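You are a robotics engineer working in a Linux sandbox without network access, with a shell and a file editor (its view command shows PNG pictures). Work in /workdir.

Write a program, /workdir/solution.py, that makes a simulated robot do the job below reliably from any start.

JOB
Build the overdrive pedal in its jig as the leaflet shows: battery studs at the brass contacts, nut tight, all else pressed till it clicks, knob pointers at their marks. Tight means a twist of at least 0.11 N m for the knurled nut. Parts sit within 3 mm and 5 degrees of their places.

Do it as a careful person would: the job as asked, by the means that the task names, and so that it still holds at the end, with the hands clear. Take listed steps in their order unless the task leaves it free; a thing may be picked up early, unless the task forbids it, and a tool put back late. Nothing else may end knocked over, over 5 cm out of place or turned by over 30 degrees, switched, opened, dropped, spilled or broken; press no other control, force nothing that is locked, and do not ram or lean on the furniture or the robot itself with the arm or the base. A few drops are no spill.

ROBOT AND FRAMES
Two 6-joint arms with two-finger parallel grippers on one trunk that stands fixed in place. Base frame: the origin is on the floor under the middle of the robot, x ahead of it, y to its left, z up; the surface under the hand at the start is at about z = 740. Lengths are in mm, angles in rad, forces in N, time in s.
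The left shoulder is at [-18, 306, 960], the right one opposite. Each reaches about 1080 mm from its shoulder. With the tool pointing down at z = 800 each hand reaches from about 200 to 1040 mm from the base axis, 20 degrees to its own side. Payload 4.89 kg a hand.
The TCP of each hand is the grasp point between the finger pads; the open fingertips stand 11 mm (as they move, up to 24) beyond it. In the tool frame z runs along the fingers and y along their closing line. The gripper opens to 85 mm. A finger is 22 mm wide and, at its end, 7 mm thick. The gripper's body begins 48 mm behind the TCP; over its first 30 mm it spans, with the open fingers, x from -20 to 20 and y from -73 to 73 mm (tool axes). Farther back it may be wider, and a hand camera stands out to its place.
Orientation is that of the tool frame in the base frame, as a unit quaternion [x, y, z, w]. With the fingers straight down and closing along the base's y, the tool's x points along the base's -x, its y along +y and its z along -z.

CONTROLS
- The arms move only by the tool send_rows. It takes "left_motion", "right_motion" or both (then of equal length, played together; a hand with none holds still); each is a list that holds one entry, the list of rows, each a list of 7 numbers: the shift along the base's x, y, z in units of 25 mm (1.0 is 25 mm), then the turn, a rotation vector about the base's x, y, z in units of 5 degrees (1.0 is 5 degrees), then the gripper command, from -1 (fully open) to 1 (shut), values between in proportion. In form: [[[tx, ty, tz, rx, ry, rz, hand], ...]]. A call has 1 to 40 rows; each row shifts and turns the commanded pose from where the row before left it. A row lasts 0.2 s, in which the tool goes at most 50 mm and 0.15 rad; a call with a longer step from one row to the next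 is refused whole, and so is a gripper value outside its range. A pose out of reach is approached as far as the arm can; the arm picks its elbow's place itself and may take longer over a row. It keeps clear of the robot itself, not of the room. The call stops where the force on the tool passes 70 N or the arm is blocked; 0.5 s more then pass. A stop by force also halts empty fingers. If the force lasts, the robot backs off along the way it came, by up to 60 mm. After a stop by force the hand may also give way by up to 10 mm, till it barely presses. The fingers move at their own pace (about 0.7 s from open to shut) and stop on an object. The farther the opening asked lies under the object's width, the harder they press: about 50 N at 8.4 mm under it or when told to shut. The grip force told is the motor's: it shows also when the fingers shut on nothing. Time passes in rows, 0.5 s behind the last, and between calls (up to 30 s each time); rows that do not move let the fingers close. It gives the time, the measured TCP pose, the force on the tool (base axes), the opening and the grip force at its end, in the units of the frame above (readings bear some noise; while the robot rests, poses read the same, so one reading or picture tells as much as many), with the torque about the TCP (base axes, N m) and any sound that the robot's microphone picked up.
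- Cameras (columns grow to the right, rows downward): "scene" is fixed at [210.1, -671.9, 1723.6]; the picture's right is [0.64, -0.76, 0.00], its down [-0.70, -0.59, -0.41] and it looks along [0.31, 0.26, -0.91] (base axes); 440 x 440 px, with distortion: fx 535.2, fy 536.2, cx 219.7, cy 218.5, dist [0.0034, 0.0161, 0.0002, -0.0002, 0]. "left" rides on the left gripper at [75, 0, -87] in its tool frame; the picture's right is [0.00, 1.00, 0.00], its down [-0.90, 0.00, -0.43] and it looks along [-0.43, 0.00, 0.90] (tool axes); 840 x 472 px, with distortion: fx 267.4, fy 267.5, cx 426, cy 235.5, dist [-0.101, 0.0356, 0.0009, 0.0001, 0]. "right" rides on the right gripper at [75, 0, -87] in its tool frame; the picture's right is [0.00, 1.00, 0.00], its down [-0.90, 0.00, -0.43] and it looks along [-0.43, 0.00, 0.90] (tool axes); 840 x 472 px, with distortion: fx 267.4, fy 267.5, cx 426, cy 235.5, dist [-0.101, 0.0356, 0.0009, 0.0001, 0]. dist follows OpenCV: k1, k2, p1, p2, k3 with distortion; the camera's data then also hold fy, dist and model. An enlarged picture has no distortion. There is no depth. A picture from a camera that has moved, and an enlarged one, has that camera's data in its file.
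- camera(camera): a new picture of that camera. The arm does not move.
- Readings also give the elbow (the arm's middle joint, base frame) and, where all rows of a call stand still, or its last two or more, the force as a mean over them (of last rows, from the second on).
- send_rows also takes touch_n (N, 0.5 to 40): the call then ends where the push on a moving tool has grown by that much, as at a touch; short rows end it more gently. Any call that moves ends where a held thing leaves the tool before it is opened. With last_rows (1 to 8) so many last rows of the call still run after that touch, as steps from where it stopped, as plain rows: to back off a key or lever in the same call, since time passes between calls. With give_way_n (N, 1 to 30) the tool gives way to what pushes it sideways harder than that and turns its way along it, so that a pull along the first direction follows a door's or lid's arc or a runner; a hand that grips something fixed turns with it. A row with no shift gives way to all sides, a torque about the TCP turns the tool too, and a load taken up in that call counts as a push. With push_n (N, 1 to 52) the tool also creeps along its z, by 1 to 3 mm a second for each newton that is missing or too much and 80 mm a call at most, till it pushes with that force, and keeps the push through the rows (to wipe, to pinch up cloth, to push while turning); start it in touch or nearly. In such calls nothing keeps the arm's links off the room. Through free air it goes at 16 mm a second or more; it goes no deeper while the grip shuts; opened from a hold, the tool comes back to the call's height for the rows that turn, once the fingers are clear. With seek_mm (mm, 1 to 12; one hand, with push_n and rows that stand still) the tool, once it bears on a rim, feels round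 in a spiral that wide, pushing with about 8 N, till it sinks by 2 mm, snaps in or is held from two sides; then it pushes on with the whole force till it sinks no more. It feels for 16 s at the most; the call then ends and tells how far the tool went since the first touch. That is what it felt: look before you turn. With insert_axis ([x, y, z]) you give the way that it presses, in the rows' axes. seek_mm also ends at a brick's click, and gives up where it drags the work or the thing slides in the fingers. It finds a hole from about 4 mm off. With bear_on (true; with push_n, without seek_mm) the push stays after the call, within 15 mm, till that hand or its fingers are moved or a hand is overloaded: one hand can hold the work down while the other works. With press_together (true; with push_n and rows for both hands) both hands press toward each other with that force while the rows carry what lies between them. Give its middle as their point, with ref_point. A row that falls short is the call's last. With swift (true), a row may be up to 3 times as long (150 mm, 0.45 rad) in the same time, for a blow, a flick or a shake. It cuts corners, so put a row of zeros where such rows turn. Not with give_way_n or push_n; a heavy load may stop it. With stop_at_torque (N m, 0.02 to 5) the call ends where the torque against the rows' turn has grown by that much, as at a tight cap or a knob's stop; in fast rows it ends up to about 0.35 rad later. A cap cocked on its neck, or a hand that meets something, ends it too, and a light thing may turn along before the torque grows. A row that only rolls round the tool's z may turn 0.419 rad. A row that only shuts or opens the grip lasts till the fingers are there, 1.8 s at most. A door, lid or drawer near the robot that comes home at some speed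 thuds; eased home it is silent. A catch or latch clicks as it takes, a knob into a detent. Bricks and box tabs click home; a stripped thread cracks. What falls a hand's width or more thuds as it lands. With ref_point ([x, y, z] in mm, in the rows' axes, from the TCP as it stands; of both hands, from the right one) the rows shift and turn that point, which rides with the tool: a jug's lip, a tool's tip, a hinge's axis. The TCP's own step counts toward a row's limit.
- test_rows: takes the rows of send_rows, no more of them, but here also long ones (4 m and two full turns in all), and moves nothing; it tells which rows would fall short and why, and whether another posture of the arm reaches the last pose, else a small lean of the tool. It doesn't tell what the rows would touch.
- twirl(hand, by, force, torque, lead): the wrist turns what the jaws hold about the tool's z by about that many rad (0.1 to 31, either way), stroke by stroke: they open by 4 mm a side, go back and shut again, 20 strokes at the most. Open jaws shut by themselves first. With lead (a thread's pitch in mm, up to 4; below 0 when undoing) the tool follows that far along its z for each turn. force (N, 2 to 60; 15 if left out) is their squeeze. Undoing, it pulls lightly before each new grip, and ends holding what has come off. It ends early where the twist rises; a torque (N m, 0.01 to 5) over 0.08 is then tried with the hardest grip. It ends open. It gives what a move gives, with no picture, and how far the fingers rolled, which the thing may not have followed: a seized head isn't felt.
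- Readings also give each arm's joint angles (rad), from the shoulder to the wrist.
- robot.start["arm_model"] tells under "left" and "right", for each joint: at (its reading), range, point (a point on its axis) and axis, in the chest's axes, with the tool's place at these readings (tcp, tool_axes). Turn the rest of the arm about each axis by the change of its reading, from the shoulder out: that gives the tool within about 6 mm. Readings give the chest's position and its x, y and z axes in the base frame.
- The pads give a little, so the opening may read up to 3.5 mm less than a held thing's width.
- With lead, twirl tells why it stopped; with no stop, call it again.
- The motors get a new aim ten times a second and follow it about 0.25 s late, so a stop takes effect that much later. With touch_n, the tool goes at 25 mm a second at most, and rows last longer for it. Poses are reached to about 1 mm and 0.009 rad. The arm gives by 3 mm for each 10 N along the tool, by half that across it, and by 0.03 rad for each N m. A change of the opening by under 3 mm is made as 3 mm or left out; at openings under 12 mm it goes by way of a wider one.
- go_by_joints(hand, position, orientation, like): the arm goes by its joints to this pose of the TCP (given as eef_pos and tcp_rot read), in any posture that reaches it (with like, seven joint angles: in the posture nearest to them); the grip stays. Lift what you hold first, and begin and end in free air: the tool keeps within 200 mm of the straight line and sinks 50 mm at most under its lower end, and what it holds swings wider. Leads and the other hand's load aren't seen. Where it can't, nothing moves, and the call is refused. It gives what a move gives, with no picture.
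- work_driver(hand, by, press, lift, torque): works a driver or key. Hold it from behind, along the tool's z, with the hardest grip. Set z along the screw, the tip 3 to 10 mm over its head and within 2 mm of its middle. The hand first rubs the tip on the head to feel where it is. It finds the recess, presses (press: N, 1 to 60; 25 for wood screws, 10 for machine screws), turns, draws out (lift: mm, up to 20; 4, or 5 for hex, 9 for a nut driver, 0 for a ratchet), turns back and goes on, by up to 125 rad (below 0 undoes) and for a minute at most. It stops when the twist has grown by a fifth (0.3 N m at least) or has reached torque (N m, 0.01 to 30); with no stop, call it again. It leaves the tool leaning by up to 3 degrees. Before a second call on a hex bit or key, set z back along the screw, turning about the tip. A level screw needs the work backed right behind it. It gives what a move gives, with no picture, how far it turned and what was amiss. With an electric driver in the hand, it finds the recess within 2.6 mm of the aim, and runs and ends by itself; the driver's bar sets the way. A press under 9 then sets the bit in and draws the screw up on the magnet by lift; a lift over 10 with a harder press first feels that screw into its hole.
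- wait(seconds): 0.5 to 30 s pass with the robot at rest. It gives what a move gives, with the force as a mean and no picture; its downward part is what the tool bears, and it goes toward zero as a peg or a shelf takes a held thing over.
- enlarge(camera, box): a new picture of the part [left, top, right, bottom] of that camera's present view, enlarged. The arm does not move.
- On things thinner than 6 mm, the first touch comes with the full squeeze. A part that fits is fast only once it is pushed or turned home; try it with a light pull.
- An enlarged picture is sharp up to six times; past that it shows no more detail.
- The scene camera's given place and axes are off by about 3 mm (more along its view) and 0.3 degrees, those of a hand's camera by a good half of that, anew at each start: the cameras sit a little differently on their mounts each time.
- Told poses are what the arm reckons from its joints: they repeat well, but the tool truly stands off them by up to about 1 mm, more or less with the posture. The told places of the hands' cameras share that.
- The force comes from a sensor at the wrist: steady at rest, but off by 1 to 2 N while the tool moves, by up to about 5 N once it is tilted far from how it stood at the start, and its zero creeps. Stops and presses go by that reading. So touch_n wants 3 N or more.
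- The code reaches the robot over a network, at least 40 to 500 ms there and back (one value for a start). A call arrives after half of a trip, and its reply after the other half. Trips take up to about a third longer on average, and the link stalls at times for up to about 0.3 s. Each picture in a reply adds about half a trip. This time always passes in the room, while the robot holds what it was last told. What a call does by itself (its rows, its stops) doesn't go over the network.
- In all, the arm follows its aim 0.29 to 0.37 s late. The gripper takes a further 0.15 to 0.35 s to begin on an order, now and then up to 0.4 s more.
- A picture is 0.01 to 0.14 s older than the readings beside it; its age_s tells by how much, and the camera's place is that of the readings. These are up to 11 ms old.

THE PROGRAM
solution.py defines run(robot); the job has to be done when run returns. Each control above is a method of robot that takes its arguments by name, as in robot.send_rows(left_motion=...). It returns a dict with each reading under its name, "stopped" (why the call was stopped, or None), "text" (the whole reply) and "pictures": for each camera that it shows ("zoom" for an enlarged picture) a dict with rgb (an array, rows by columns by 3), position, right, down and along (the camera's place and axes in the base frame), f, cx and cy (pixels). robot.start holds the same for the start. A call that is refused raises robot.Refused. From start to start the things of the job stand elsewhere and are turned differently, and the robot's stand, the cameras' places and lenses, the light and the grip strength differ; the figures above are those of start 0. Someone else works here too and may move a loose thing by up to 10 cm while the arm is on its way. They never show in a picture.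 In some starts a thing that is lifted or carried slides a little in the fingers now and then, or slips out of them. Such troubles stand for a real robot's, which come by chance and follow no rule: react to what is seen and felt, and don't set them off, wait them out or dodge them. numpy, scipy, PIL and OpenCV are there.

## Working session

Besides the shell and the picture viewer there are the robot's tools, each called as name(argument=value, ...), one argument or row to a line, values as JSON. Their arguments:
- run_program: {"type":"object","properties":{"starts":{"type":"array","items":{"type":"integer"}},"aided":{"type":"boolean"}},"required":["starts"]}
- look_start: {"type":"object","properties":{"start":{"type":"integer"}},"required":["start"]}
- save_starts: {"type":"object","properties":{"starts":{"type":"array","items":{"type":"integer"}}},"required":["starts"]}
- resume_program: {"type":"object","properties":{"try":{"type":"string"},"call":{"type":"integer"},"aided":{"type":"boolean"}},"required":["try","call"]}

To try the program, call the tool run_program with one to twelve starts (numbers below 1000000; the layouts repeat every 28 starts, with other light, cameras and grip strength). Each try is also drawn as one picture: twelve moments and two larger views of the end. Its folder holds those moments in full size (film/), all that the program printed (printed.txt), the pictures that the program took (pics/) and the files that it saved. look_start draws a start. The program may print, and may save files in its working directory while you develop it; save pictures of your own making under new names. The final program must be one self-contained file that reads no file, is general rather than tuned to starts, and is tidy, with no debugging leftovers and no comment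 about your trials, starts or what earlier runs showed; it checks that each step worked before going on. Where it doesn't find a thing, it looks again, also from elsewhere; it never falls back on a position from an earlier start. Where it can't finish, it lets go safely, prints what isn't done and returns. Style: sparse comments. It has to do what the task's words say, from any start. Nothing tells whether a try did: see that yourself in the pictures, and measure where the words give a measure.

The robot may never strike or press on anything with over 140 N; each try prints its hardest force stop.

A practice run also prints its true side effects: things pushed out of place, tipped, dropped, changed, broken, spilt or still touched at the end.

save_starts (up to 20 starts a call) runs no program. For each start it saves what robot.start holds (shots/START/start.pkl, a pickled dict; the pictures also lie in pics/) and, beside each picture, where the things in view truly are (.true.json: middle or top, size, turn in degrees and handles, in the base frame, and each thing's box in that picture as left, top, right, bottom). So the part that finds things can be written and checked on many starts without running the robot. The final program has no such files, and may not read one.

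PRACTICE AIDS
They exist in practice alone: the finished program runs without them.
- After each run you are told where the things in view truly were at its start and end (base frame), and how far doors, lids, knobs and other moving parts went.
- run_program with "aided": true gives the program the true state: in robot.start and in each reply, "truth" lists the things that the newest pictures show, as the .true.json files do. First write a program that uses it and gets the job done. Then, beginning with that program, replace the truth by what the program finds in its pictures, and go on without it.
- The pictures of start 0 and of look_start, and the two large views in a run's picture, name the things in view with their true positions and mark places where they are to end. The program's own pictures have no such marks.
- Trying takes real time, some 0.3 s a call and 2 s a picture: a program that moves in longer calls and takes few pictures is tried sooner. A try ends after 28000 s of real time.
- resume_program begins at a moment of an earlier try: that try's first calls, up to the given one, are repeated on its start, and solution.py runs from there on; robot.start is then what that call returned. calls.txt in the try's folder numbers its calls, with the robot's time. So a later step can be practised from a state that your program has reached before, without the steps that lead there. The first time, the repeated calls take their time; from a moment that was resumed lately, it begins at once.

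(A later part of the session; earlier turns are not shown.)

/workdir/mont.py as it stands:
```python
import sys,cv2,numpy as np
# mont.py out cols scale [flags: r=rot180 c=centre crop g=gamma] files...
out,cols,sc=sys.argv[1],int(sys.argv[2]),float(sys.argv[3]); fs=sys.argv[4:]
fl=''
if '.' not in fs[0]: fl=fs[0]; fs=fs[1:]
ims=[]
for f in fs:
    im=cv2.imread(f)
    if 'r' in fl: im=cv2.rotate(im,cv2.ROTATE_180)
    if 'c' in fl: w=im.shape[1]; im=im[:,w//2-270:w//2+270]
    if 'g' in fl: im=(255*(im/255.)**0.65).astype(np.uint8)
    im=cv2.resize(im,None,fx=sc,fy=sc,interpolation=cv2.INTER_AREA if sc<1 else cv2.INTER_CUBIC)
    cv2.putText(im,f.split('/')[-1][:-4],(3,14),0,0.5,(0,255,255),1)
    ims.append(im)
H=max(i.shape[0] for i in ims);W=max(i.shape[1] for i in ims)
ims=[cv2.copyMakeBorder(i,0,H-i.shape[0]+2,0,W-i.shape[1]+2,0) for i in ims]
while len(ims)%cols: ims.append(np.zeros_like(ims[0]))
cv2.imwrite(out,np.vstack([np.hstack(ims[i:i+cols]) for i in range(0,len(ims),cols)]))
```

```bash
cd /workdir
python3 mont.py tmp/a.png 5 0.62 cg $(ls runs/009_start23/pics/*zoom.png | sed -n '5,6p;8,9p;11,12p;14,15p;17,18p;20,21p;23p;29,30p'); grep -n . runs/009_start23/calls.txt | sed -n '8,80p' | cut -d: -f2 | tr '\n' ';'
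```

```text
8 16.7 s send_rows;9 16.8 s enlarge;10 17.7 s send_rows;11 19.0 s send_rows;12 20.6 s send_rows;13 24.7 s send_rows;14 24.7 s enlarge;15 25.7 s send_rows;16 27.5 s send_rows;17 29.2 s send_rows;18 30.9 s send_rows;19 33.0 s send_rows;20 34.1 s send_rows;21 34.1 s enlarge;22 36.1 s send_rows;23 36.1 s enlarge;24 37.1 s send_rows;25 38.4 s send_rows;26 39.9 s send_rows;27 42.1 s send_rows;28 42.2 s enlarge;29 43.2 s send_rows;30 44.4 s send_rows;31 46.1 s send_rows;32 47.8 s send_rows;33 50.4 s send_rows;34 51.5 s send_rows;35 51.5 s enlarge;36 54.4 s send_rows;37 54.4 s enlarge;38 55.4 s send_rows;39 56.6 s send_rows;40 58.8 s send_rows;41 66.1 s send_rows;42 66.1 s enlarge;43 67.1 s send_rows;44 69.4 s send_rows;45 71.1 s send_rows;46 72.8 s send_rows;47 75.0 s send_rows;48 76.1 s send_rows;49 76.1 s enlarge;50 83.9 s send_rows;51 83.9 s enlarge;52 84.9 s send_rows;53 86.2 s send_rows;54 88.1 s send_rows;55 91.2 s send_rows;56 91.3 s enlarge;57 92.2 s send_rows;58 97.5 s send_rows;59 99.2 s send_rows;60 100.9 s send_rows;61 103.0 s send_rows;62 104.1 s send_rows;63 104.1 s enlarge;64 106.5 s send_rows;65 106.5 s enlarge;66 107.6 s send_rows;67 108.9 s send_rows;68 110.3 s send_rows;69 112.8 s send_rows;70 112.9 s enlarge;71 113.9 s send_rows;72 116.1 s send_rows;73 117.4 s send_rows;74 184.3 s twirl;75 248.8 s twirl;76 275.3 s twirl;77 277.0 s send_rows;78 277.0 s enlarge;79 281.6 s send_rows;80 281.6 s enlarge;
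```

View /workdir/tmp/a.png

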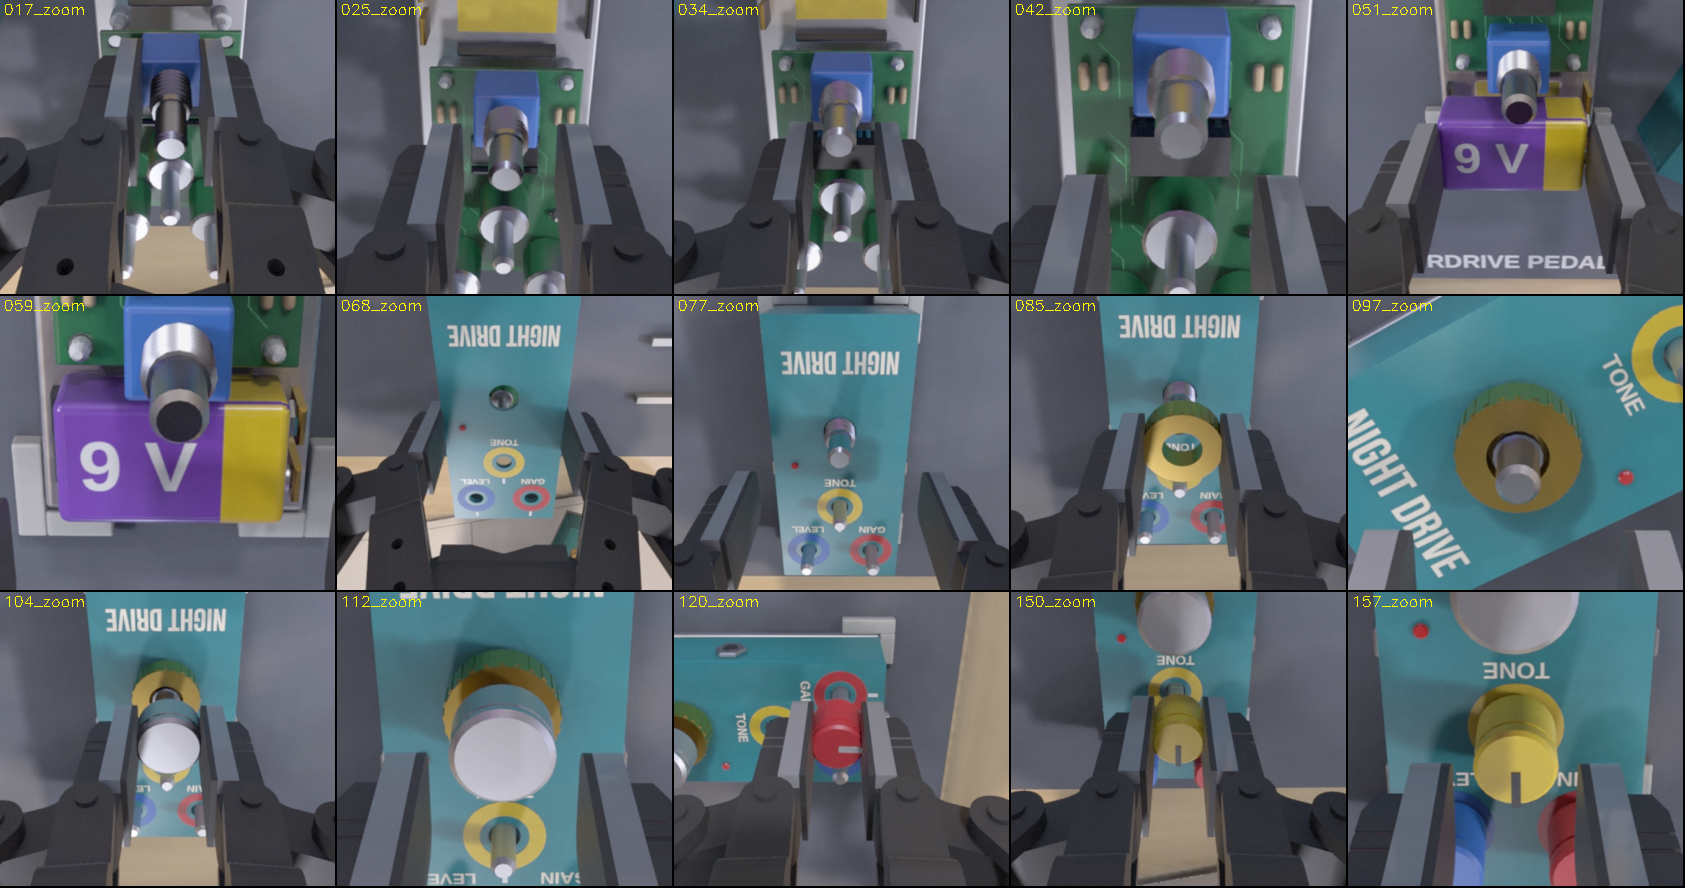

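```bash
cd /workdir && ls -la . src dev runs && wc -l src/*.py dev/*.py
```

```text
.:
total 92
drwxr-xr-x 10 agent agent  4096 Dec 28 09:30 .
drwxr-xr-x 22 root  root   4096 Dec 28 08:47 ..
drwxr-xr-x  2 agent agent  4096 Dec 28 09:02 __pycache__
-rw-r--r--  1 agent agent   160 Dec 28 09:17 build.py
drwxr-xr-x  2 agent agent  4096 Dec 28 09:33 dev
-rw-r--r--  1 agent agent  1598 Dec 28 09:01 lib0.py
-rw-r--r--  1 agent agent   903 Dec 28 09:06 mont.py
drwxr-xr-x  2 agent agent  4096 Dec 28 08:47 pics
-rwxr-xr-x  1 agent agent    75 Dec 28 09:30 py
drwxr-xr-x 10 agent agent  4096 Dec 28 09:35 runs
drwxr-xr-x 30 agent agent  4096 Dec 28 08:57 shots
-rw-r--r--  1 agent agent 31739 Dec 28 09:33 solution.py
drwxr-xr-x  2 agent agent  4096 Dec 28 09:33 src
drwxr-xr-x  3 agent agent  4096 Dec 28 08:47 start0
drwxr-xr-x  2 agent agent  4096 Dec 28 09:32 tmp

dev:
total 24
drwxr-xr-x  2 agent agent 4096 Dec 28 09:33 .
drwxr-xr-x 10 agent agent 4096 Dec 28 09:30 ..
-rw-r--r--  1 agent agent 1531 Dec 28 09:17 collect.py
-rw-r--r--  1 agent agent 4830 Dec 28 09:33 phys.py
-rw-r--r--  1 agent agent 2593 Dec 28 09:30 tools.py

runs:
total 40
drwxr-xr-x 10 agent agent 4096 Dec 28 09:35 .
drwxr-xr-x 10 agent agent 4096 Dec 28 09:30 ..
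drwxr-xr-x  4 agent agent 4096 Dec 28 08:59 003_start1
drwxr-xr-x  4 agent agent 4096 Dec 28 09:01 004_start1
drwxr-xr-x  4 agent agent 4096 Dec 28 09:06 005_start7
drwxr-xr-x  4 agent agent 4096 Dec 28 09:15 006_start0
drwxr-xr-x  4 agent agent 4096 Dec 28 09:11 006_start8
drwxr-xr-x  4 agent agent 4096 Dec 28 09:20 007_start15
drwxr-xr-x  4 agent agent 4096 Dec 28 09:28 008_start7
drwxr-xr-x  4 agent agent 4096 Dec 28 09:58 009_start23

src:
total 44
drwxr-xr-x  2 agent agent 4096 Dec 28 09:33 .
drwxr-xr-x 10 agent agent 4096 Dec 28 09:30 ..
-rw-r--r--  1 agent agent 2031 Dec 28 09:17 a_geom.py
-rw-r--r--  1 agent agent 5817 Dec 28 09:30 b_shape.py
-rw-r--r--  1 agent agent 3456 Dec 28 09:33 b_sparts.py
-rw-r--r--  1 agent agent 8258 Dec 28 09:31 c_fit.py
-rw-r--r--  1 agent agent 7346 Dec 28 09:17 d_arm.py
   92 src/a_geom.py
  123 src/b_shape.py
   75 src/b_sparts.py
  169 src/c_fit.py
  156 src/d_arm.py
   26 dev/collect.py
   76 dev/phys.py
   47 dev/tools.py
  764 total
```

```bash
cd /workdir && cat src/a_geom.py src/b_shape.py src/b_sparts.py
```

```text
"""Builds the overdrive pedal: finds each part with the hand cameras, sets it upright if need be, and fits it."""
import itertools

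import cv2
import numpy as np
from scipy import ndimage
from scipy.spatial.transform import Rotation

X, Y, Z = np.eye(3)
DEG = np.pi / 180


class Trouble(Exception):
    """A step did not work out."""


# ---------------------------------------------------------------- poses (4 x 4 matrices)

def unit(v):
    return np.asarray(v, float) / (np.linalg.norm(v) + 1e-12)


def pose(position=(0, 0, 0), rotation=None):
    T = np.eye(4)
    T[:3, 3] = position
    if rotation is not None:
        T[:3, :3] = rotation
    return T


def rot(vector):
    return cv2.Rodrigues(np.asarray(vector, float))[0]


def rotvec(R):
    return Rotation.from_matrix(R[:3, :3]).as_rotvec()


def turn(vector, about=(0, 0, 0)):
    R = rot(vector)
    return pose(about - R @ about, R)


def flat(x, y, z, yaw=0.0):
    return pose((x, y, z), rot(Z * yaw))


def inv(T):
    return pose(-T[:3, :3].T @ T[:3, 3], T[:3, :3].T)


def apply(T, points):
    return np.asarray(points, float) @ T[:3, :3].T + T[:3, 3]


def shifted(T, by):
    return pose(T[:3, 3] + by, T[:3, :3])


def angle(a, b):
    return float(np.arccos(np.clip(unit(a) @ unit(b), -1, 1)))


def angle_about(axis, a, b):
    return float(np.arctan2(axis @ np.cross(a, b), a @ b - (a @ axis) * (b @ axis)))


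def swing(a, b):
    """The smallest rotation that takes direction a to direction b."""
    axis = np.cross(a, b)
    if np.linalg.norm(axis) < 1e-9:
        axis = np.cross(a, X if abs(unit(a)[0]) < 0.9 else Y)
    return rot(unit(axis) * angle(a, b))


def wrap(a):
    return (a + np.pi) % (2 * np.pi) - np.pi


def heading(v):
    return float(np.arctan2(v[1], v[0]))


def level(a):
    return np.array([np.cos(a), np.sin(a), 0.0])


def hand_axes(yaw, lean=0.0):
    """Fingers down, the camera looking toward yaw; a positive lean lowers the camera's side."""
    return rot(Z * yaw) @ rot(-Y * lean) @ np.diag([-1.0, 1.0, -1.0])


# ---------------------------------------------------------------- shapes

class Shape:
    """Boxes and upright cylinders that hide what is behind them, and the edges that pictures show."""

    def __init__(self, step=2.0):
        self.step = step
        self.boxes, self.rounds, self.flanks = np.zeros((0, 2, 3)), np.zeros((0, 5)), []
        self.points, self.tangents = np.zeros((0, 3)), np.zeros((0, 3))

    def _add(self, points, tangents):
        self.points = np.vstack([self.points, points])
        self.tangents = np.vstack([self.tangents, np.broadcast_to(tangents, points.shape)])
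        return self

    def _along(self, length, least):
        count = max(least, int(length / self.step + 0.513))
        return (np.arange(count)[:, None] + 0.5) / count

    def line(self, a, b):
        a, b = np.array(a, float), np.array(b, float)
        return self._add(a + (b - a) * self._along(np.linalg.norm(b - a), 1), unit(b - a))

    def outline(self, corners, z):
        for a, b in zip(corners, corners[1:] + corners[:1]):
            self.line((*a, z), (*b, z))
        return self

    def rectangle(self, xs, ys, z):
        return self.outline([(xs[0], ys[0]), (xs[1], ys[0]), (xs[1], ys[1]), (xs[0], ys[1])], z)

    def circle(self, x, y, r, z):
        a = 2 * np.pi * self._along(2 * np.pi * r, 8)
        return self._add(np.hstack([x + r * np.cos(a), y + r * np.sin(a), z + 0 * a]),
                         np.hstack([-np.sin(a), np.cos(a), 0 * a]))

    def block(self, xs, ys, zs):
        self.boxes = np.vstack([self.boxes, np.sort(np.transpose([xs, ys, zs]), axis=0)[None]])
        return self

    def box(self, xs, ys, zs, foot=True):
        for x, y in itertools.product(xs, ys):
            self.line((x, y, zs[0]), (x, y, zs[1]))
        if foot:
            self.rectangle(xs, ys, zs[0])
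        return self.rectangle(xs, ys, zs[1]).block(xs, ys, zs)

    def cylinder(self, x, y, r, zs, bevel=0.0, foot=True):
        self.rounds = np.vstack([self.rounds, (x, y, r, zs[0], zs[1] - bevel)])
        self.flanks.append((x, y, r, zs[0] + (zs[1] - bevel - zs[0]) * self._along(zs[1] - bevel - zs[0], 1)))
        if foot:
            self.circle(x, y, r, zs[0])
        if bevel:
            self.rounds = np.vstack([self.rounds, (x, y, r - bevel, zs[1] - bevel, zs[1])])
            self.circle(x, y, r - bevel, zs[1])
        return self.circle(x, y, r, zs[1] - bevel)

    def include(self, other, at):
        """Adds another shape, shifted but not turned."""
        x, y, z = at
        self.boxes = np.vstack([self.boxes, other.boxes + at])
        self.rounds = np.vstack([self.rounds, other.rounds + (x, y, 0, z, z)])
        self.flanks += [(a + x, b + y, r, heights + z) for a, b, r, heights in other.flanks]
        return self._add(other.points + at, other.tangents)

    def edges(self, eye):
        """Edge points and their tangents, with the outlines of the cylinders as seen from eye."""
        points = [self.points]
        for x, y, r, heights in self.flanks:
            dx, dy = eye[0] - x, eye[1] - y
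            if np.hypot(dx, dy) > 1.5 * r:
                for side in (-1, 1):
                    a = np.arctan2(dy, dx) + side * np.arccos(r / np.hypot(dx, dy))
                    points.append((x + r * np.cos(a), y + r * np.sin(a), 0) + heights * Z)
        points = np.vstack(points)
        return points, np.vstack([self.tangents, np.tile(Z, (len(points) - len(self.points), 1))])

    def hides(self, points, eye, grow=-0.06):
        ray = eye - points
        ray[np.abs(ray) < 1e-6] = 1e-6
        hidden = np.zeros(len(points), bool)
        if len(self.boxes):
            a = (self.boxes[:, None, 0] - grow - points) / ray
            b = (self.boxes[:, None, 1] + grow - points) / ray
            hidden |= (np.maximum(np.minimum(a, b).max(2), 0) < np.minimum(np.maximum(a, b).min(2), 1)).any(0)
        if len(self.rounds):
            x, y, r, low, high = self.rounds.T[:, :, None]
            dx, dy, square = points[:, 0] - x, points[:, 1] - y, ray[:, 0] ** 2 + ray[:, 1] ** 2
            middle = -(dx * ray[:, 0] + dy * ray[:, 1]) / square
            half = np.sqrt(np.maximum(middle ** 2 - (dx * dx + dy * dy - (r + grow) ** 2) / square, 0))
            a, b = (low - grow - points[:, 2]) / ray[:, 2], (high + grow - points[:, 2]) / ray[:, 2]
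            enter = np.maximum(np.maximum(middle - half, np.minimum(a, b)), 0)
            hidden |= (enter < np.minimum(np.minimum(middle + half, np.maximum(a, b)), 1)).any(0)
        return hidden

    def distance(self, points):
        """How far each point is from the solids; negative inside."""
        gaps = []
        if len(self.boxes):
            out = np.maximum(self.boxes[:, None, 0] - points, points - self.boxes[:, None, 1])
            gaps.append(np.linalg.norm(np.maximum(out, 0), axis=2) + np.minimum(out.max(2), 0))
        if len(self.rounds):
            x, y, r, low, high = self.rounds.T[:, :, None]
            a = np.hypot(points[:, 0] - x, points[:, 1] - y) - r
            b = np.maximum(low - points[:, 2], points[:, 2] - high)
            gaps.append(np.hypot(np.maximum(a, 0), np.maximum(b, 0)) + np.minimum(np.maximum(a, b), 0))
        return np.vstack(gaps).min(0)


def fingertip(width):
    """How far the fingertips stand beyond the TCP."""
    return float(np.interp(width, [0, 17, 25, 42, 64, 85], [23.5, 23.8, 23.5, 21.6, 17.5, 11.0]))


def gripper_shape(width):
    shape, tip, half = Shape(), fingertip(width), width / 2
    for s in (-1, 1):
        shape.block((-11, 11), (s * half, s * (half + 7.5)), (tip - 38, tip))
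        shape.block((-8, 8), (s * half, s * (half + 14)), (tip - 38, tip - 14))
        shape.block((-19, 19), (s * half, s * (half + 32)), (-60, tip - 38))
    return shape.block((-38, 38), (-45, 45), (-150, -50))


# ---------------------------------------------------------------- the kit
# Jig frame: origin on the mat under the base plate's middle, y toward the knobs, x toward the brass contacts.

MAT_X, MAT_Y, MAT_THICK = (-330, 330), (-145, 105), 11.0
SHAFTS = {'red': (-15, 46), 'blue': (15, 46), 'yellow': (0, 20)}
SWITCH = (0, -17.5)


def jig_shape():
    s = Shape(3.0).rectangle((-28, 28), (-63, 63), 4.5).block((-28, 28), (-63, 63), (0, 4.5))
    for a, b in itertools.product((-1, 1), (-1, 1)):
        corner = [(35, 70), (14, 70), (14, 63.8), (28.8, 63.8), (28.8, 47), (35, 47)]
        s.outline([(a * x, b * y) for x, y in corner], 4.4)
        s.line((a * 35, b * 70, 0), (a * 14, b * 70, 0)).line((a * 35, b * 70, 0), (a * 35, b * 47, 0))
        s.block((a * 14, a * 35), (b * 63.8, b * 70), (0, 4.4)).block((a * 28.8, a * 35), (b * 47, b * 70), (0, 4.4))
        s.cylinder(a * 18, 3 + b * 25, 3.5, (4.5, 12)).cylinder(a * 18, 3 + b * 25, 1.75, (12, 17.8), foot=False)
    for y in (-50.3, -37.4):
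        s.box((23.5, 24.9), (y - 3.9, y + 3.9), (4.5, 15.4))
    s.rectangle((-14.9, 14.9), (-53.7, -33.9), 5.1).box((-14.9, 14.9), (-30, -27.2), (4.5, 8.8))
    return s.box((-24.8, -23.6), (-53.7, -33.9), (4.5, 10)).block((-20, 20), (-60.2, -57.6), (4.5, 8.4))


def mat_shape():
    s = Shape(8.0).box(MAT_X, MAT_Y, (-MAT_THICK, 0), foot=False)
    return s.box((-152, -112), (-17, -11), (0, 7)).box((-152, -112), (33, 39), (0, 7))


def board_shape():
    s = Shape(2.5).rectangle((-23, 23), (-26.1, 54.8), 2.1).block((-23, 23), (-26.1, 54.8), (0, 2.1))
    for a in (-1, 1):
        s.circle(a * 18, -22, 2.35, 2.1).circle(a * 18, 28, 2.35, 2.1).cylinder(a * 19, 15, 2.45, (2.1, 8.3))
    for x, y in SHAFTS.values():
        s.cylinder(x, y, 7.8, (2.1, 17.9), 0.9, foot=False).cylinder(x, y, 3.1, (17.9, 34), 1.1, foot=False)
    s.box((-9, 9), (-26.5, -8.5), (2.1, 18)).box((-10.5, 10.5), (-4.7, 7.3), (2.1, 7.2))
    return s.cylinder(*SWITCH, 5.85, (18, 30.4), 0.9).cylinder(*SWITCH, 4.25, (30.4, 43.1), 1.1, foot=False)


def chip_shape():
    s = Shape(1.2).box((-10, 10), (-4.45, 4.45), (0, 9))
    for x, y in itertools.product(np.arange(-3, 4) * 2.54, (-4.6, 4.6)):
        s.line((x - 0.68, y, 0.9), (x - 0.68, y, 5.2)).line((x + 0.68, y, 0.9), (x + 0.68, y, 5.2))
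        s.line((x - 0.68, y, 5.2), (x + 0.68, y, 5.2)).line((x - 0.68, y, 0.9), (x + 0.68, y, 0.9))
    return s


def battery_shape():
    s = Shape(2.0).box((-21.9, 21.9), (-12.85, 12.85), (0.3, 16.4)).line((9.7, -12, 17), (9.7, 12, 17))
    for a in (-1, 1):
        s.line((9.7, a * 13, 1), (9.7, a * 13, 16)).line((a * 1.15 - 0.1, -5, 17), (a * 4.9 - 0.1, 5.2, 17))
    return s


def cover_shape():
    s = Shape(3.0).box((-28, 28), (-63, 63), (0, 28)).circle(*SWITCH, 6.5, 28)
    for x, y in SHAFTS.values():
        s.circle(x, y, 3.7, 28).circle(x, y, 6, 28).circle(x, y, 10.3, 28)
        s.rectangle((x - 0.85, x + 0.85), (y + 10.3, y + 14.5), 28)
    return s


def nut_shape():
    return Shape(1.2).cylinder(0, 0, 12.5, (0, 9)).circle(0, 0, 6.25, 9).circle(0, 0, 6.25, 0)


def cap_shape():
    return Shape(1.2).cylinder(0, 0, 10.55, (0, 12), 1.2).circle(0, 0, 5.6, 0)


def knob_shape():
    s = Shape(1.2).cylinder(0, 0, 8.15, (0, 15.9), 0.8).circle(0, 0, 8.15, 11.9).circle(0, 0, 4.3, 0)
    s.step = 0.6
    s.rectangle((-1.05, 1.05), (0.4, 8.6), 16.6)
    return s.line((-1.05, 8.6, 3), (-1.05, 8.6, 16.6)).line((1.05, 8.6, 3), (1.05, 8.6, 16.6))
```

```bash
cd /workdir && cat src/c_fit.py src/d_arm.py
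```

```text
# ---------------------------------------------------------------- fitting shapes to pictures

def camera_pose(picture):
    axes = np.transpose([picture['right'], picture['down'], picture['along']])
    return pose(picture['position'], Rotation.from_matrix(axes).as_matrix())


def sample(image, uv):
    """Bilinear values of an image at pixel positions (..., 2)."""
    grid = np.asarray(uv, np.float32)
    values = cv2.remap(image, grid if grid.ndim == 3 else grid[None], None, cv2.INTER_LINEAR)
    return values if grid.ndim == 3 else values[0]


class View:
    """An undistorted picture with the poses of its camera and hand."""

    def __init__(self, picture, camera, tool, width):
        self.rgb, self.f = picture['rgb'], picture['f']
        self.middle = np.array([picture['cx'], picture['cy']]) - 0.5
        self.camera, self.tool, self.gripper = camera, tool, gripper_shape(width)
        self.levels = {}

    @property
    def eye(self):
        return self.camera[:3, 3]

    def project(self, points):
        local = (points - self.eye) @ self.camera[:3, :3]
        depth = np.maximum(local[..., 2], 1.0)
        return local[..., :2] / depth[..., None] * self.f + self.middle, depth

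    def rays(self, uv):
        return np.concatenate([(uv - self.middle) / self.f, np.ones_like(uv[..., :1])], -1) @ self.camera[:3, :3].T

    def shows(self, points, others=()):
        uv, _ = self.project(points)
        seen = np.all((uv > 3) & (uv < np.array(self.rgb.shape[1::-1]) - 4), axis=1)
        for shape, T in [(self.gripper, self.tool), *others]:
            back = inv(T)
            seen &= ~shape.hides(apply(back, points), apply(back, self.eye), 0.6)
        return seen

    def colours(self, points):
        return sample(self.rgb, self.project(points)[0]).astype(float)

    def gradients(self, level):
        """Colour structure tensor at half the size for each level, in units of the picture's grain."""
        if level not in self.levels:
            image = np.log(self.rgb.astype(np.float32) + 30)
            for _ in range(level):
                image = cv2.pyrDown(image)
            image = cv2.GaussianBlur(image, (0, 0), 1.0 if level == 0 else 0.6)
            gx, gy = cv2.Sobel(image, -1, 1, 0) / 8, cv2.Sobel(image, -1, 0, 1) / 8
            tensor = cv2.merge([cv2.transform(g, np.ones((1, 3))) for g in (gx * gx, gx * gy, gy * gy)])
            grain = np.sqrt(np.median(tensor[::3, ::3, 0] + tensor[::3, ::3, 2]))
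            self.levels[level] = tensor / (2 * grain + 0.008) ** 2
        return self.levels[level]

    def edge_strength(self, uv, normals, level):
        """From 0 to 1: how clearly an edge with the given normal runs through each pixel position."""
        J = sample(self.gradients(level), uv / 2 ** level)
        nx, ny = normals[:, None, 0], normals[:, None, 1]
        across = np.maximum(J[..., 0] * nx * nx + 2 * J[..., 1] * nx * ny + J[..., 2] * ny * ny, 0)
        along = np.maximum(J[..., 0] + J[..., 2] - across, 0)
        strength = np.maximum(np.sqrt(across) - 1.5 * np.sqrt(along), 0)
        return strength / (strength + 1.5)


class Trace:
    """The edges of a shape that one view can see."""

    def __init__(self, view, shape, T, others=(), thin=1):
        eye = apply(inv(T), view.eye)
        points, tangents = (a[::thin] for a in shape.edges(eye))
        steep = np.abs(tangents @ unit(eye - points.mean(0))) > 0.94
        seen = ~steep & ~shape.hides(points, eye) & view.shows(apply(T, points), others)
        self.view, self.points, self.tangents = view, points[seen], tangents[seen]

    def lay(self, T):
        self.world = apply(T, self.points)
        self.uv, depth = self.view.project(self.world)
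        self.scale = self.view.f / depth
        along = self.view.project(self.world + self.tangents @ T[:3, :3].T * 0.1)[0] - self.uv
        self.normals = along[:, ::-1] * (1, -1) / (np.linalg.norm(along, axis=1, keepdims=True) + 1e-9)

    def search(self, T, reach):
        """For each point the offset (mm) to the best edge within reach, and that edge's strength."""
        self.lay(T)
        steps = np.linspace(-reach, reach, 17)
        level = int(np.clip(np.round(np.log2(reach / 8 * self.scale.mean())), 0, 3))
        strength = self.view.edge_strength(
            self.uv[:, None] + self.normals[:, None] * (steps * self.scale[:, None])[..., None], self.normals, level)
        left, mid, right = strength[:, :-2], strength[:, 1:-1], strength[:, 2:]
        peaks = mid * ((mid >= left) & (mid > right))
        best = np.arange(len(mid)), np.argmax(peaks * np.exp(-1.5 * (steps[1:-1] / reach) ** 2), axis=1)
        between = 0.5 * (left[best] - right[best]) / np.minimum(left[best] - 2 * mid[best] + right[best], -1e-6)
        return steps[best[1] + 1] + np.clip(between, -0.5, 0.5) * reach / 8, peaks[best]

    def pull(self):
        """How far each point moves along its normal, in mm, for a shift of the point in space."""
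        local = (self.uv - self.view.middle) / self.view.f
        return np.column_stack([self.normals, -(self.normals * local).sum(1)]) @ self.view.camera[:3, :3].T


def trust(offset, strength, reach):
    return strength ** 2 / (1 + (offset / (0.35 * reach)) ** 2) ** 2


def fit(shape, T, views, reaches, others=(), prior=None, thin=1):
    """Moves a shape onto its edges in the views. prior: a pose, and spreads of shift and turn in the given axes."""
    centre = shape.points.mean(0)
    anchor, spread, axes = prior or (T, (20, 20, 20, 0.4, 0.4, 0.4), np.eye(3))
    frame = np.kron(np.eye(2), axes)
    stiffness = frame @ np.diag(1 / np.square(spread)) @ frame.T
    for reach in reaches:
        traces = [t for t in (Trace(v, shape, T, others, thin) for v in views) if len(t.points) > 3]
        for _ in range(3):
            pivot = apply(T, centre)
            H = stiffness.copy()
            g = stiffness @ np.r_[apply(anchor, centre) - pivot, rotvec(anchor @ inv(T))]
            for trace in traces:
                offset, strength = trace.search(T, reach)
                pull = trace.pull()
                J = np.hstack([pull, np.cross(trace.world - pivot, pull)])
                weighted = J.T * trust(offset, strength, reach * 1.5) * thin / (0.5 * reach) ** 2
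                H += weighted @ J
                g += weighted @ offset
            step = np.linalg.solve(H, g) * 1.2
            T = shifted(turn(step[3:], pivot) @ T, step[:3])
    return T


def support(shape, T, views, others=(), within=0.3):
    """The mean strength of the edges that lie where the shape has them, and how many points were tried."""
    found = [np.zeros(0)]
    for trace in (Trace(v, shape, T, others) for v in views):
        if len(trace.points):
            offset, strength = trace.search(T, 3 * within)
            found.append(strength * np.exp(-0.5 * (offset / within) ** 2))
    found = np.concatenate(found)
    return float(found.sum() / max(len(found), 10)), len(found)


def adjust_mount(shape, T, views, mount):
    """Fits the camera's seat on the hand together with the pose of a shape seen from several sides."""
    change = np.zeros(6)
    stiffness = np.diag(1 / np.square([20, 20, 20, 0.01, 0.01, 0.3, 1.5, 1.5, 1.5, 0.003, 0.003, 0.003]))
    for reach in (4, 4, 4, 3, 3, 2, 2, 2, 1.2, 1.2, 1.2, 0.8, 0.8):
        H, g = stiffness.copy(), -stiffness @ np.r_[np.zeros(3), -rotvec(swing(T[:3, 2], Z)), change]
        for view in views:
            trace = Trace(view, shape, T)
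            if len(trace.points) > 3:
                offset, strength = trace.search(T, reach)
                pull, R = trace.pull(), view.tool[:3, :3]
                J = np.hstack([pull, np.cross(trace.world - T[:3, 3], pull),
                               -pull @ R, -np.cross(trace.world - view.eye, pull) @ R])
                weighted = J.T * trust(offset, strength, reach * 1.5) / max(reach, 1.5) ** 2
                H += weighted @ J
                g += weighted @ offset
        step = np.linalg.solve(H, g)
        T = shifted(turn(step[3:6], T[:3, 3]) @ T, step[:3])
        change += step[6:]
        seat = pose(mount[:3, 3] + change[:3], rot(change[3:]) @ mount[:3, :3])
        for view in views:
            view.camera = view.tool @ seat
    return T, seat


# ---------------------------------------------------------------- arms

class Kinematics:
    """Forward and inverse kinematics of one arm, in the posture family that it starts in."""

    def __init__(self, model, chest):
        real = [i for i, a in enumerate(model['axis']) if np.linalg.norm(a) > 0.5]
        self.points = apply(chest, np.array(model['point'])[real])
        self.axes = np.array([unit(chest[:3, :3] @ model['axis'][i]) for i in real])
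        self.zero = np.array(model['at'])[real]
        self.limits = np.array(model['range'])[real]
        self.tool = chest @ pose(model['tcp'], Rotation.from_matrix(np.transpose(model['tool_axes'])).as_matrix())
        p, a = self.points, self.axes
        self.base = p[0]
        self.wrist = p[5] + a[5] * ((p[4] - p[5]) @ a[5])
        self.offset = (self.wrist - p[0]) @ a[1]
        self.ahead = np.cross(a[1], Z) * np.sign(np.cross(a[1], Z) @ (self.wrist - p[0]))

    def forward(self, joints):
        T = np.eye(4)
        for p, a, q in zip(self.points, self.axes, joints - self.zero):
            T = T @ turn(a * q, p)
        return T @ self.tool

    def inverse(self, T):
        p, a, n = self.points, self.axes, self.axes[1]
        G = T @ inv(self.tool)
        to_wrist = (apply(G, self.wrist) - p[0]) * (1, 1, 0)
        radial = to_wrist @ to_wrist - self.offset ** 2
        if radial < 100 ** 2:
            return None
        q = np.zeros(6)
        q[0] = angle_about(a[0], self.ahead * np.sqrt(radial) + n * self.offset, to_wrist)
        G = turn(-a[0] * q[0], p[0]) @ G
        roll_axis = G[:3, :3] @ a[5]
        if abs(roll_axis @ n) > 0.95:
            return None
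        pitch = angle_about(n, np.cross(n, a[5]), np.cross(n, roll_axis))
        rest = rot(-n * pitch) @ G[:3, :3]
        q[4] = angle_about(a[4], a[5], rest @ a[5])
        q[5] = angle_about(a[5], n, rot(-a[4] * q[4]) @ rest @ n)
        goal = apply(G, self.wrist) + rot(n * pitch) @ (p[3] - self.wrist) - p[1]
        upper, fore, goal = (v - n * (v @ n) for v in (p[2] - p[1], p[3] - p[2], goal))
        bend = (goal @ goal - upper @ upper - fore @ fore) / (2 * np.linalg.norm(upper) * np.linalg.norm(fore))
        if abs(bend) > 1:
            return None
        bent = angle_about(n, upper, fore)
        elbow = np.sign(bent) * np.arccos(bend) - bent
        shoulder = angle_about(n, upper + rot(n * elbow) @ fore, goal)
        q[1:4] = np.array([shoulder, elbow, pitch - shoulder - elbow]) * np.sign(a[1:4] @ n)
        middle = self.limits.mean(axis=1)
        return wrap(q + self.zero - middle) + middle

    def reaches(self, T, slack=1.0):
        q = self.inverse(T)
        margin = np.array([0.1, 0.1, 0.06, 0.1, 0.1, 0.06]) * slack
        return (q is not None and q[2] > 0.2 * slack + 0.1
                and bool(np.all((q > self.limits[:, 0] + margin) & (q < self.limits[:, 1] - margin))))

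    def path(self, start, goal, step):
        """Poses along a straight line; the roll goes the way round that the wrist allows."""
        q0, q1 = self.inverse(start), self.inverse(goal)
        lean = rotvec(swing(start[:3, 2], goal[:3, 2]))
        roll = angle_about(goal[:3, 2], rot(lean) @ start[:3, 0], goal[:3, 0])
        if q0 is not None and q1 is not None:
            wanted = (q1[5] - q0[5]) * np.sign(self.axes[5] @ self.tool[:3, 2])
            roll = wanted + wrap(roll - wanted)
        shift = goal[:3, 3] - start[:3, 3]
        count = int(np.ceil(max(np.linalg.norm(shift) / step, np.hypot(np.linalg.norm(lean), roll) / 0.13, 1)))
        return [pose(start[:3, 3] + shift * s, rot(lean * s) @ start[:3, :3] @ rot(Z * roll * s))
                for s in np.arange(1, count + 1) / count]


class Arm:
    """One arm with its gripper and camera. aim is the commanded pose, tool the measured one."""

    def __init__(self, robot, side, readings):
        self.robot, self.side, self.readings = robot, side, readings
        start = robot.start
        chest = pose(start['chest position'], np.transpose(start['chest axes']))
        self.kin = Kinematics(start['arm_model'][side], chest)
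        self.aim = self.tool
        self.grip = -1.0
        self.lens = start['pictures'][side]
        self.told_mount = inv(self.kin.tool) @ camera_pose(self.lens)
        self.mount = self.told_mount
        self.calibrated = False

    @property
    def tool(self):
        R = Rotation.from_quat(self.readings[self.side + '_tcp_rot']).as_matrix()
        return pose(self.readings[self.side + '_eef_pos'], R)

    @property
    def width(self):
        return self.readings[self.side + '_grip_width']

    @property
    def force(self):
        return np.array(self.readings[self.side + '_wrist_force'])

    def call(self, control, **arguments):
        try:
            reply = getattr(self.robot, control)(**arguments)
        except self.robot.Refused as refusal:
            raise Trouble(f'{control} was refused: {refusal}')
        self.readings.update(reply)
        return reply

    def send(self, poses, **options):
        """Plays a list of poses, each a row; gives the reply of the last call."""
        for first in range(0, len(poses), 40):
            rows = []
            for T in poses[first:first + 40]:
                spin = rotvec(T[:3, :3] @ self.aim[:3, :3].T)
                rows.append([*map(float, (T - self.aim)[:3, 3] / 25), *map(float, spin / (5 * DEG)), self.grip])
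                self.aim = T
            reply = self.call('send_rows', **{self.side + '_motion': [rows]}, **options)
            astray = np.linalg.norm((self.tool - self.aim)[:3, 3]) > 3 or np.linalg.norm(rotvec(self.tool @ inv(self.aim))) > 0.04
            if reply['stopped'] or astray or 'push_n' in options:
                self.aim = self.tool
                break
        return reply

    def move(self, *goals, step=40.0, **options):
        poses = []
        for goal in goals:
            poses += self.kin.path(poses[-1] if poses else self.aim, goal, step)
        return self.send(poses, **options)

    def set_width(self, width):
        self.grip = float(np.clip(1 - width / 42.5, -1, 1))
        return self.send([self.aim])

    def view(self, point, radius):
        """An enlarged picture of what lies within radius of a point."""
        x, y, depth = apply(inv(self.tool @ self.mount), point)
        lens = self.lens
        r2 = (x * x + y * y) / depth ** 2
        scale = lens['f'] * (1 + lens['dist'][0] * r2 + lens['dist'][1] * r2 * r2) / depth
        half = np.clip(radius * scale * np.sqrt(1 + r2), 36, 230)
        rows, columns = lens['rgb'].shape[:2]
        u = np.clip(lens['cx'] + x * scale, half, columns - half)
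        v = np.clip(lens['cy'] + y * scale, half, rows - half)
        box = [int(u - half), int(v - half), int(u + half), int(v + half)]
        picture = self.call('enlarge', camera=self.side, box=box)['pictures']['zoom']
        tool = camera_pose(picture) @ inv(self.told_mount)
        return View(picture, tool @ self.mount, tool, self.width)

    def viewpoint(self, point, distance, yaw, slant, lean=0.0):
        """The tool pose that sees a point from a distance, slant off the vertical, looking toward yaw."""
        R = hand_axes(yaw, lean)
        eye = point - distance * (np.sin(slant) * level(yaw) - np.cos(slant) * Z)
        return pose(eye - R @ self.mount[:3, 3], R)
```

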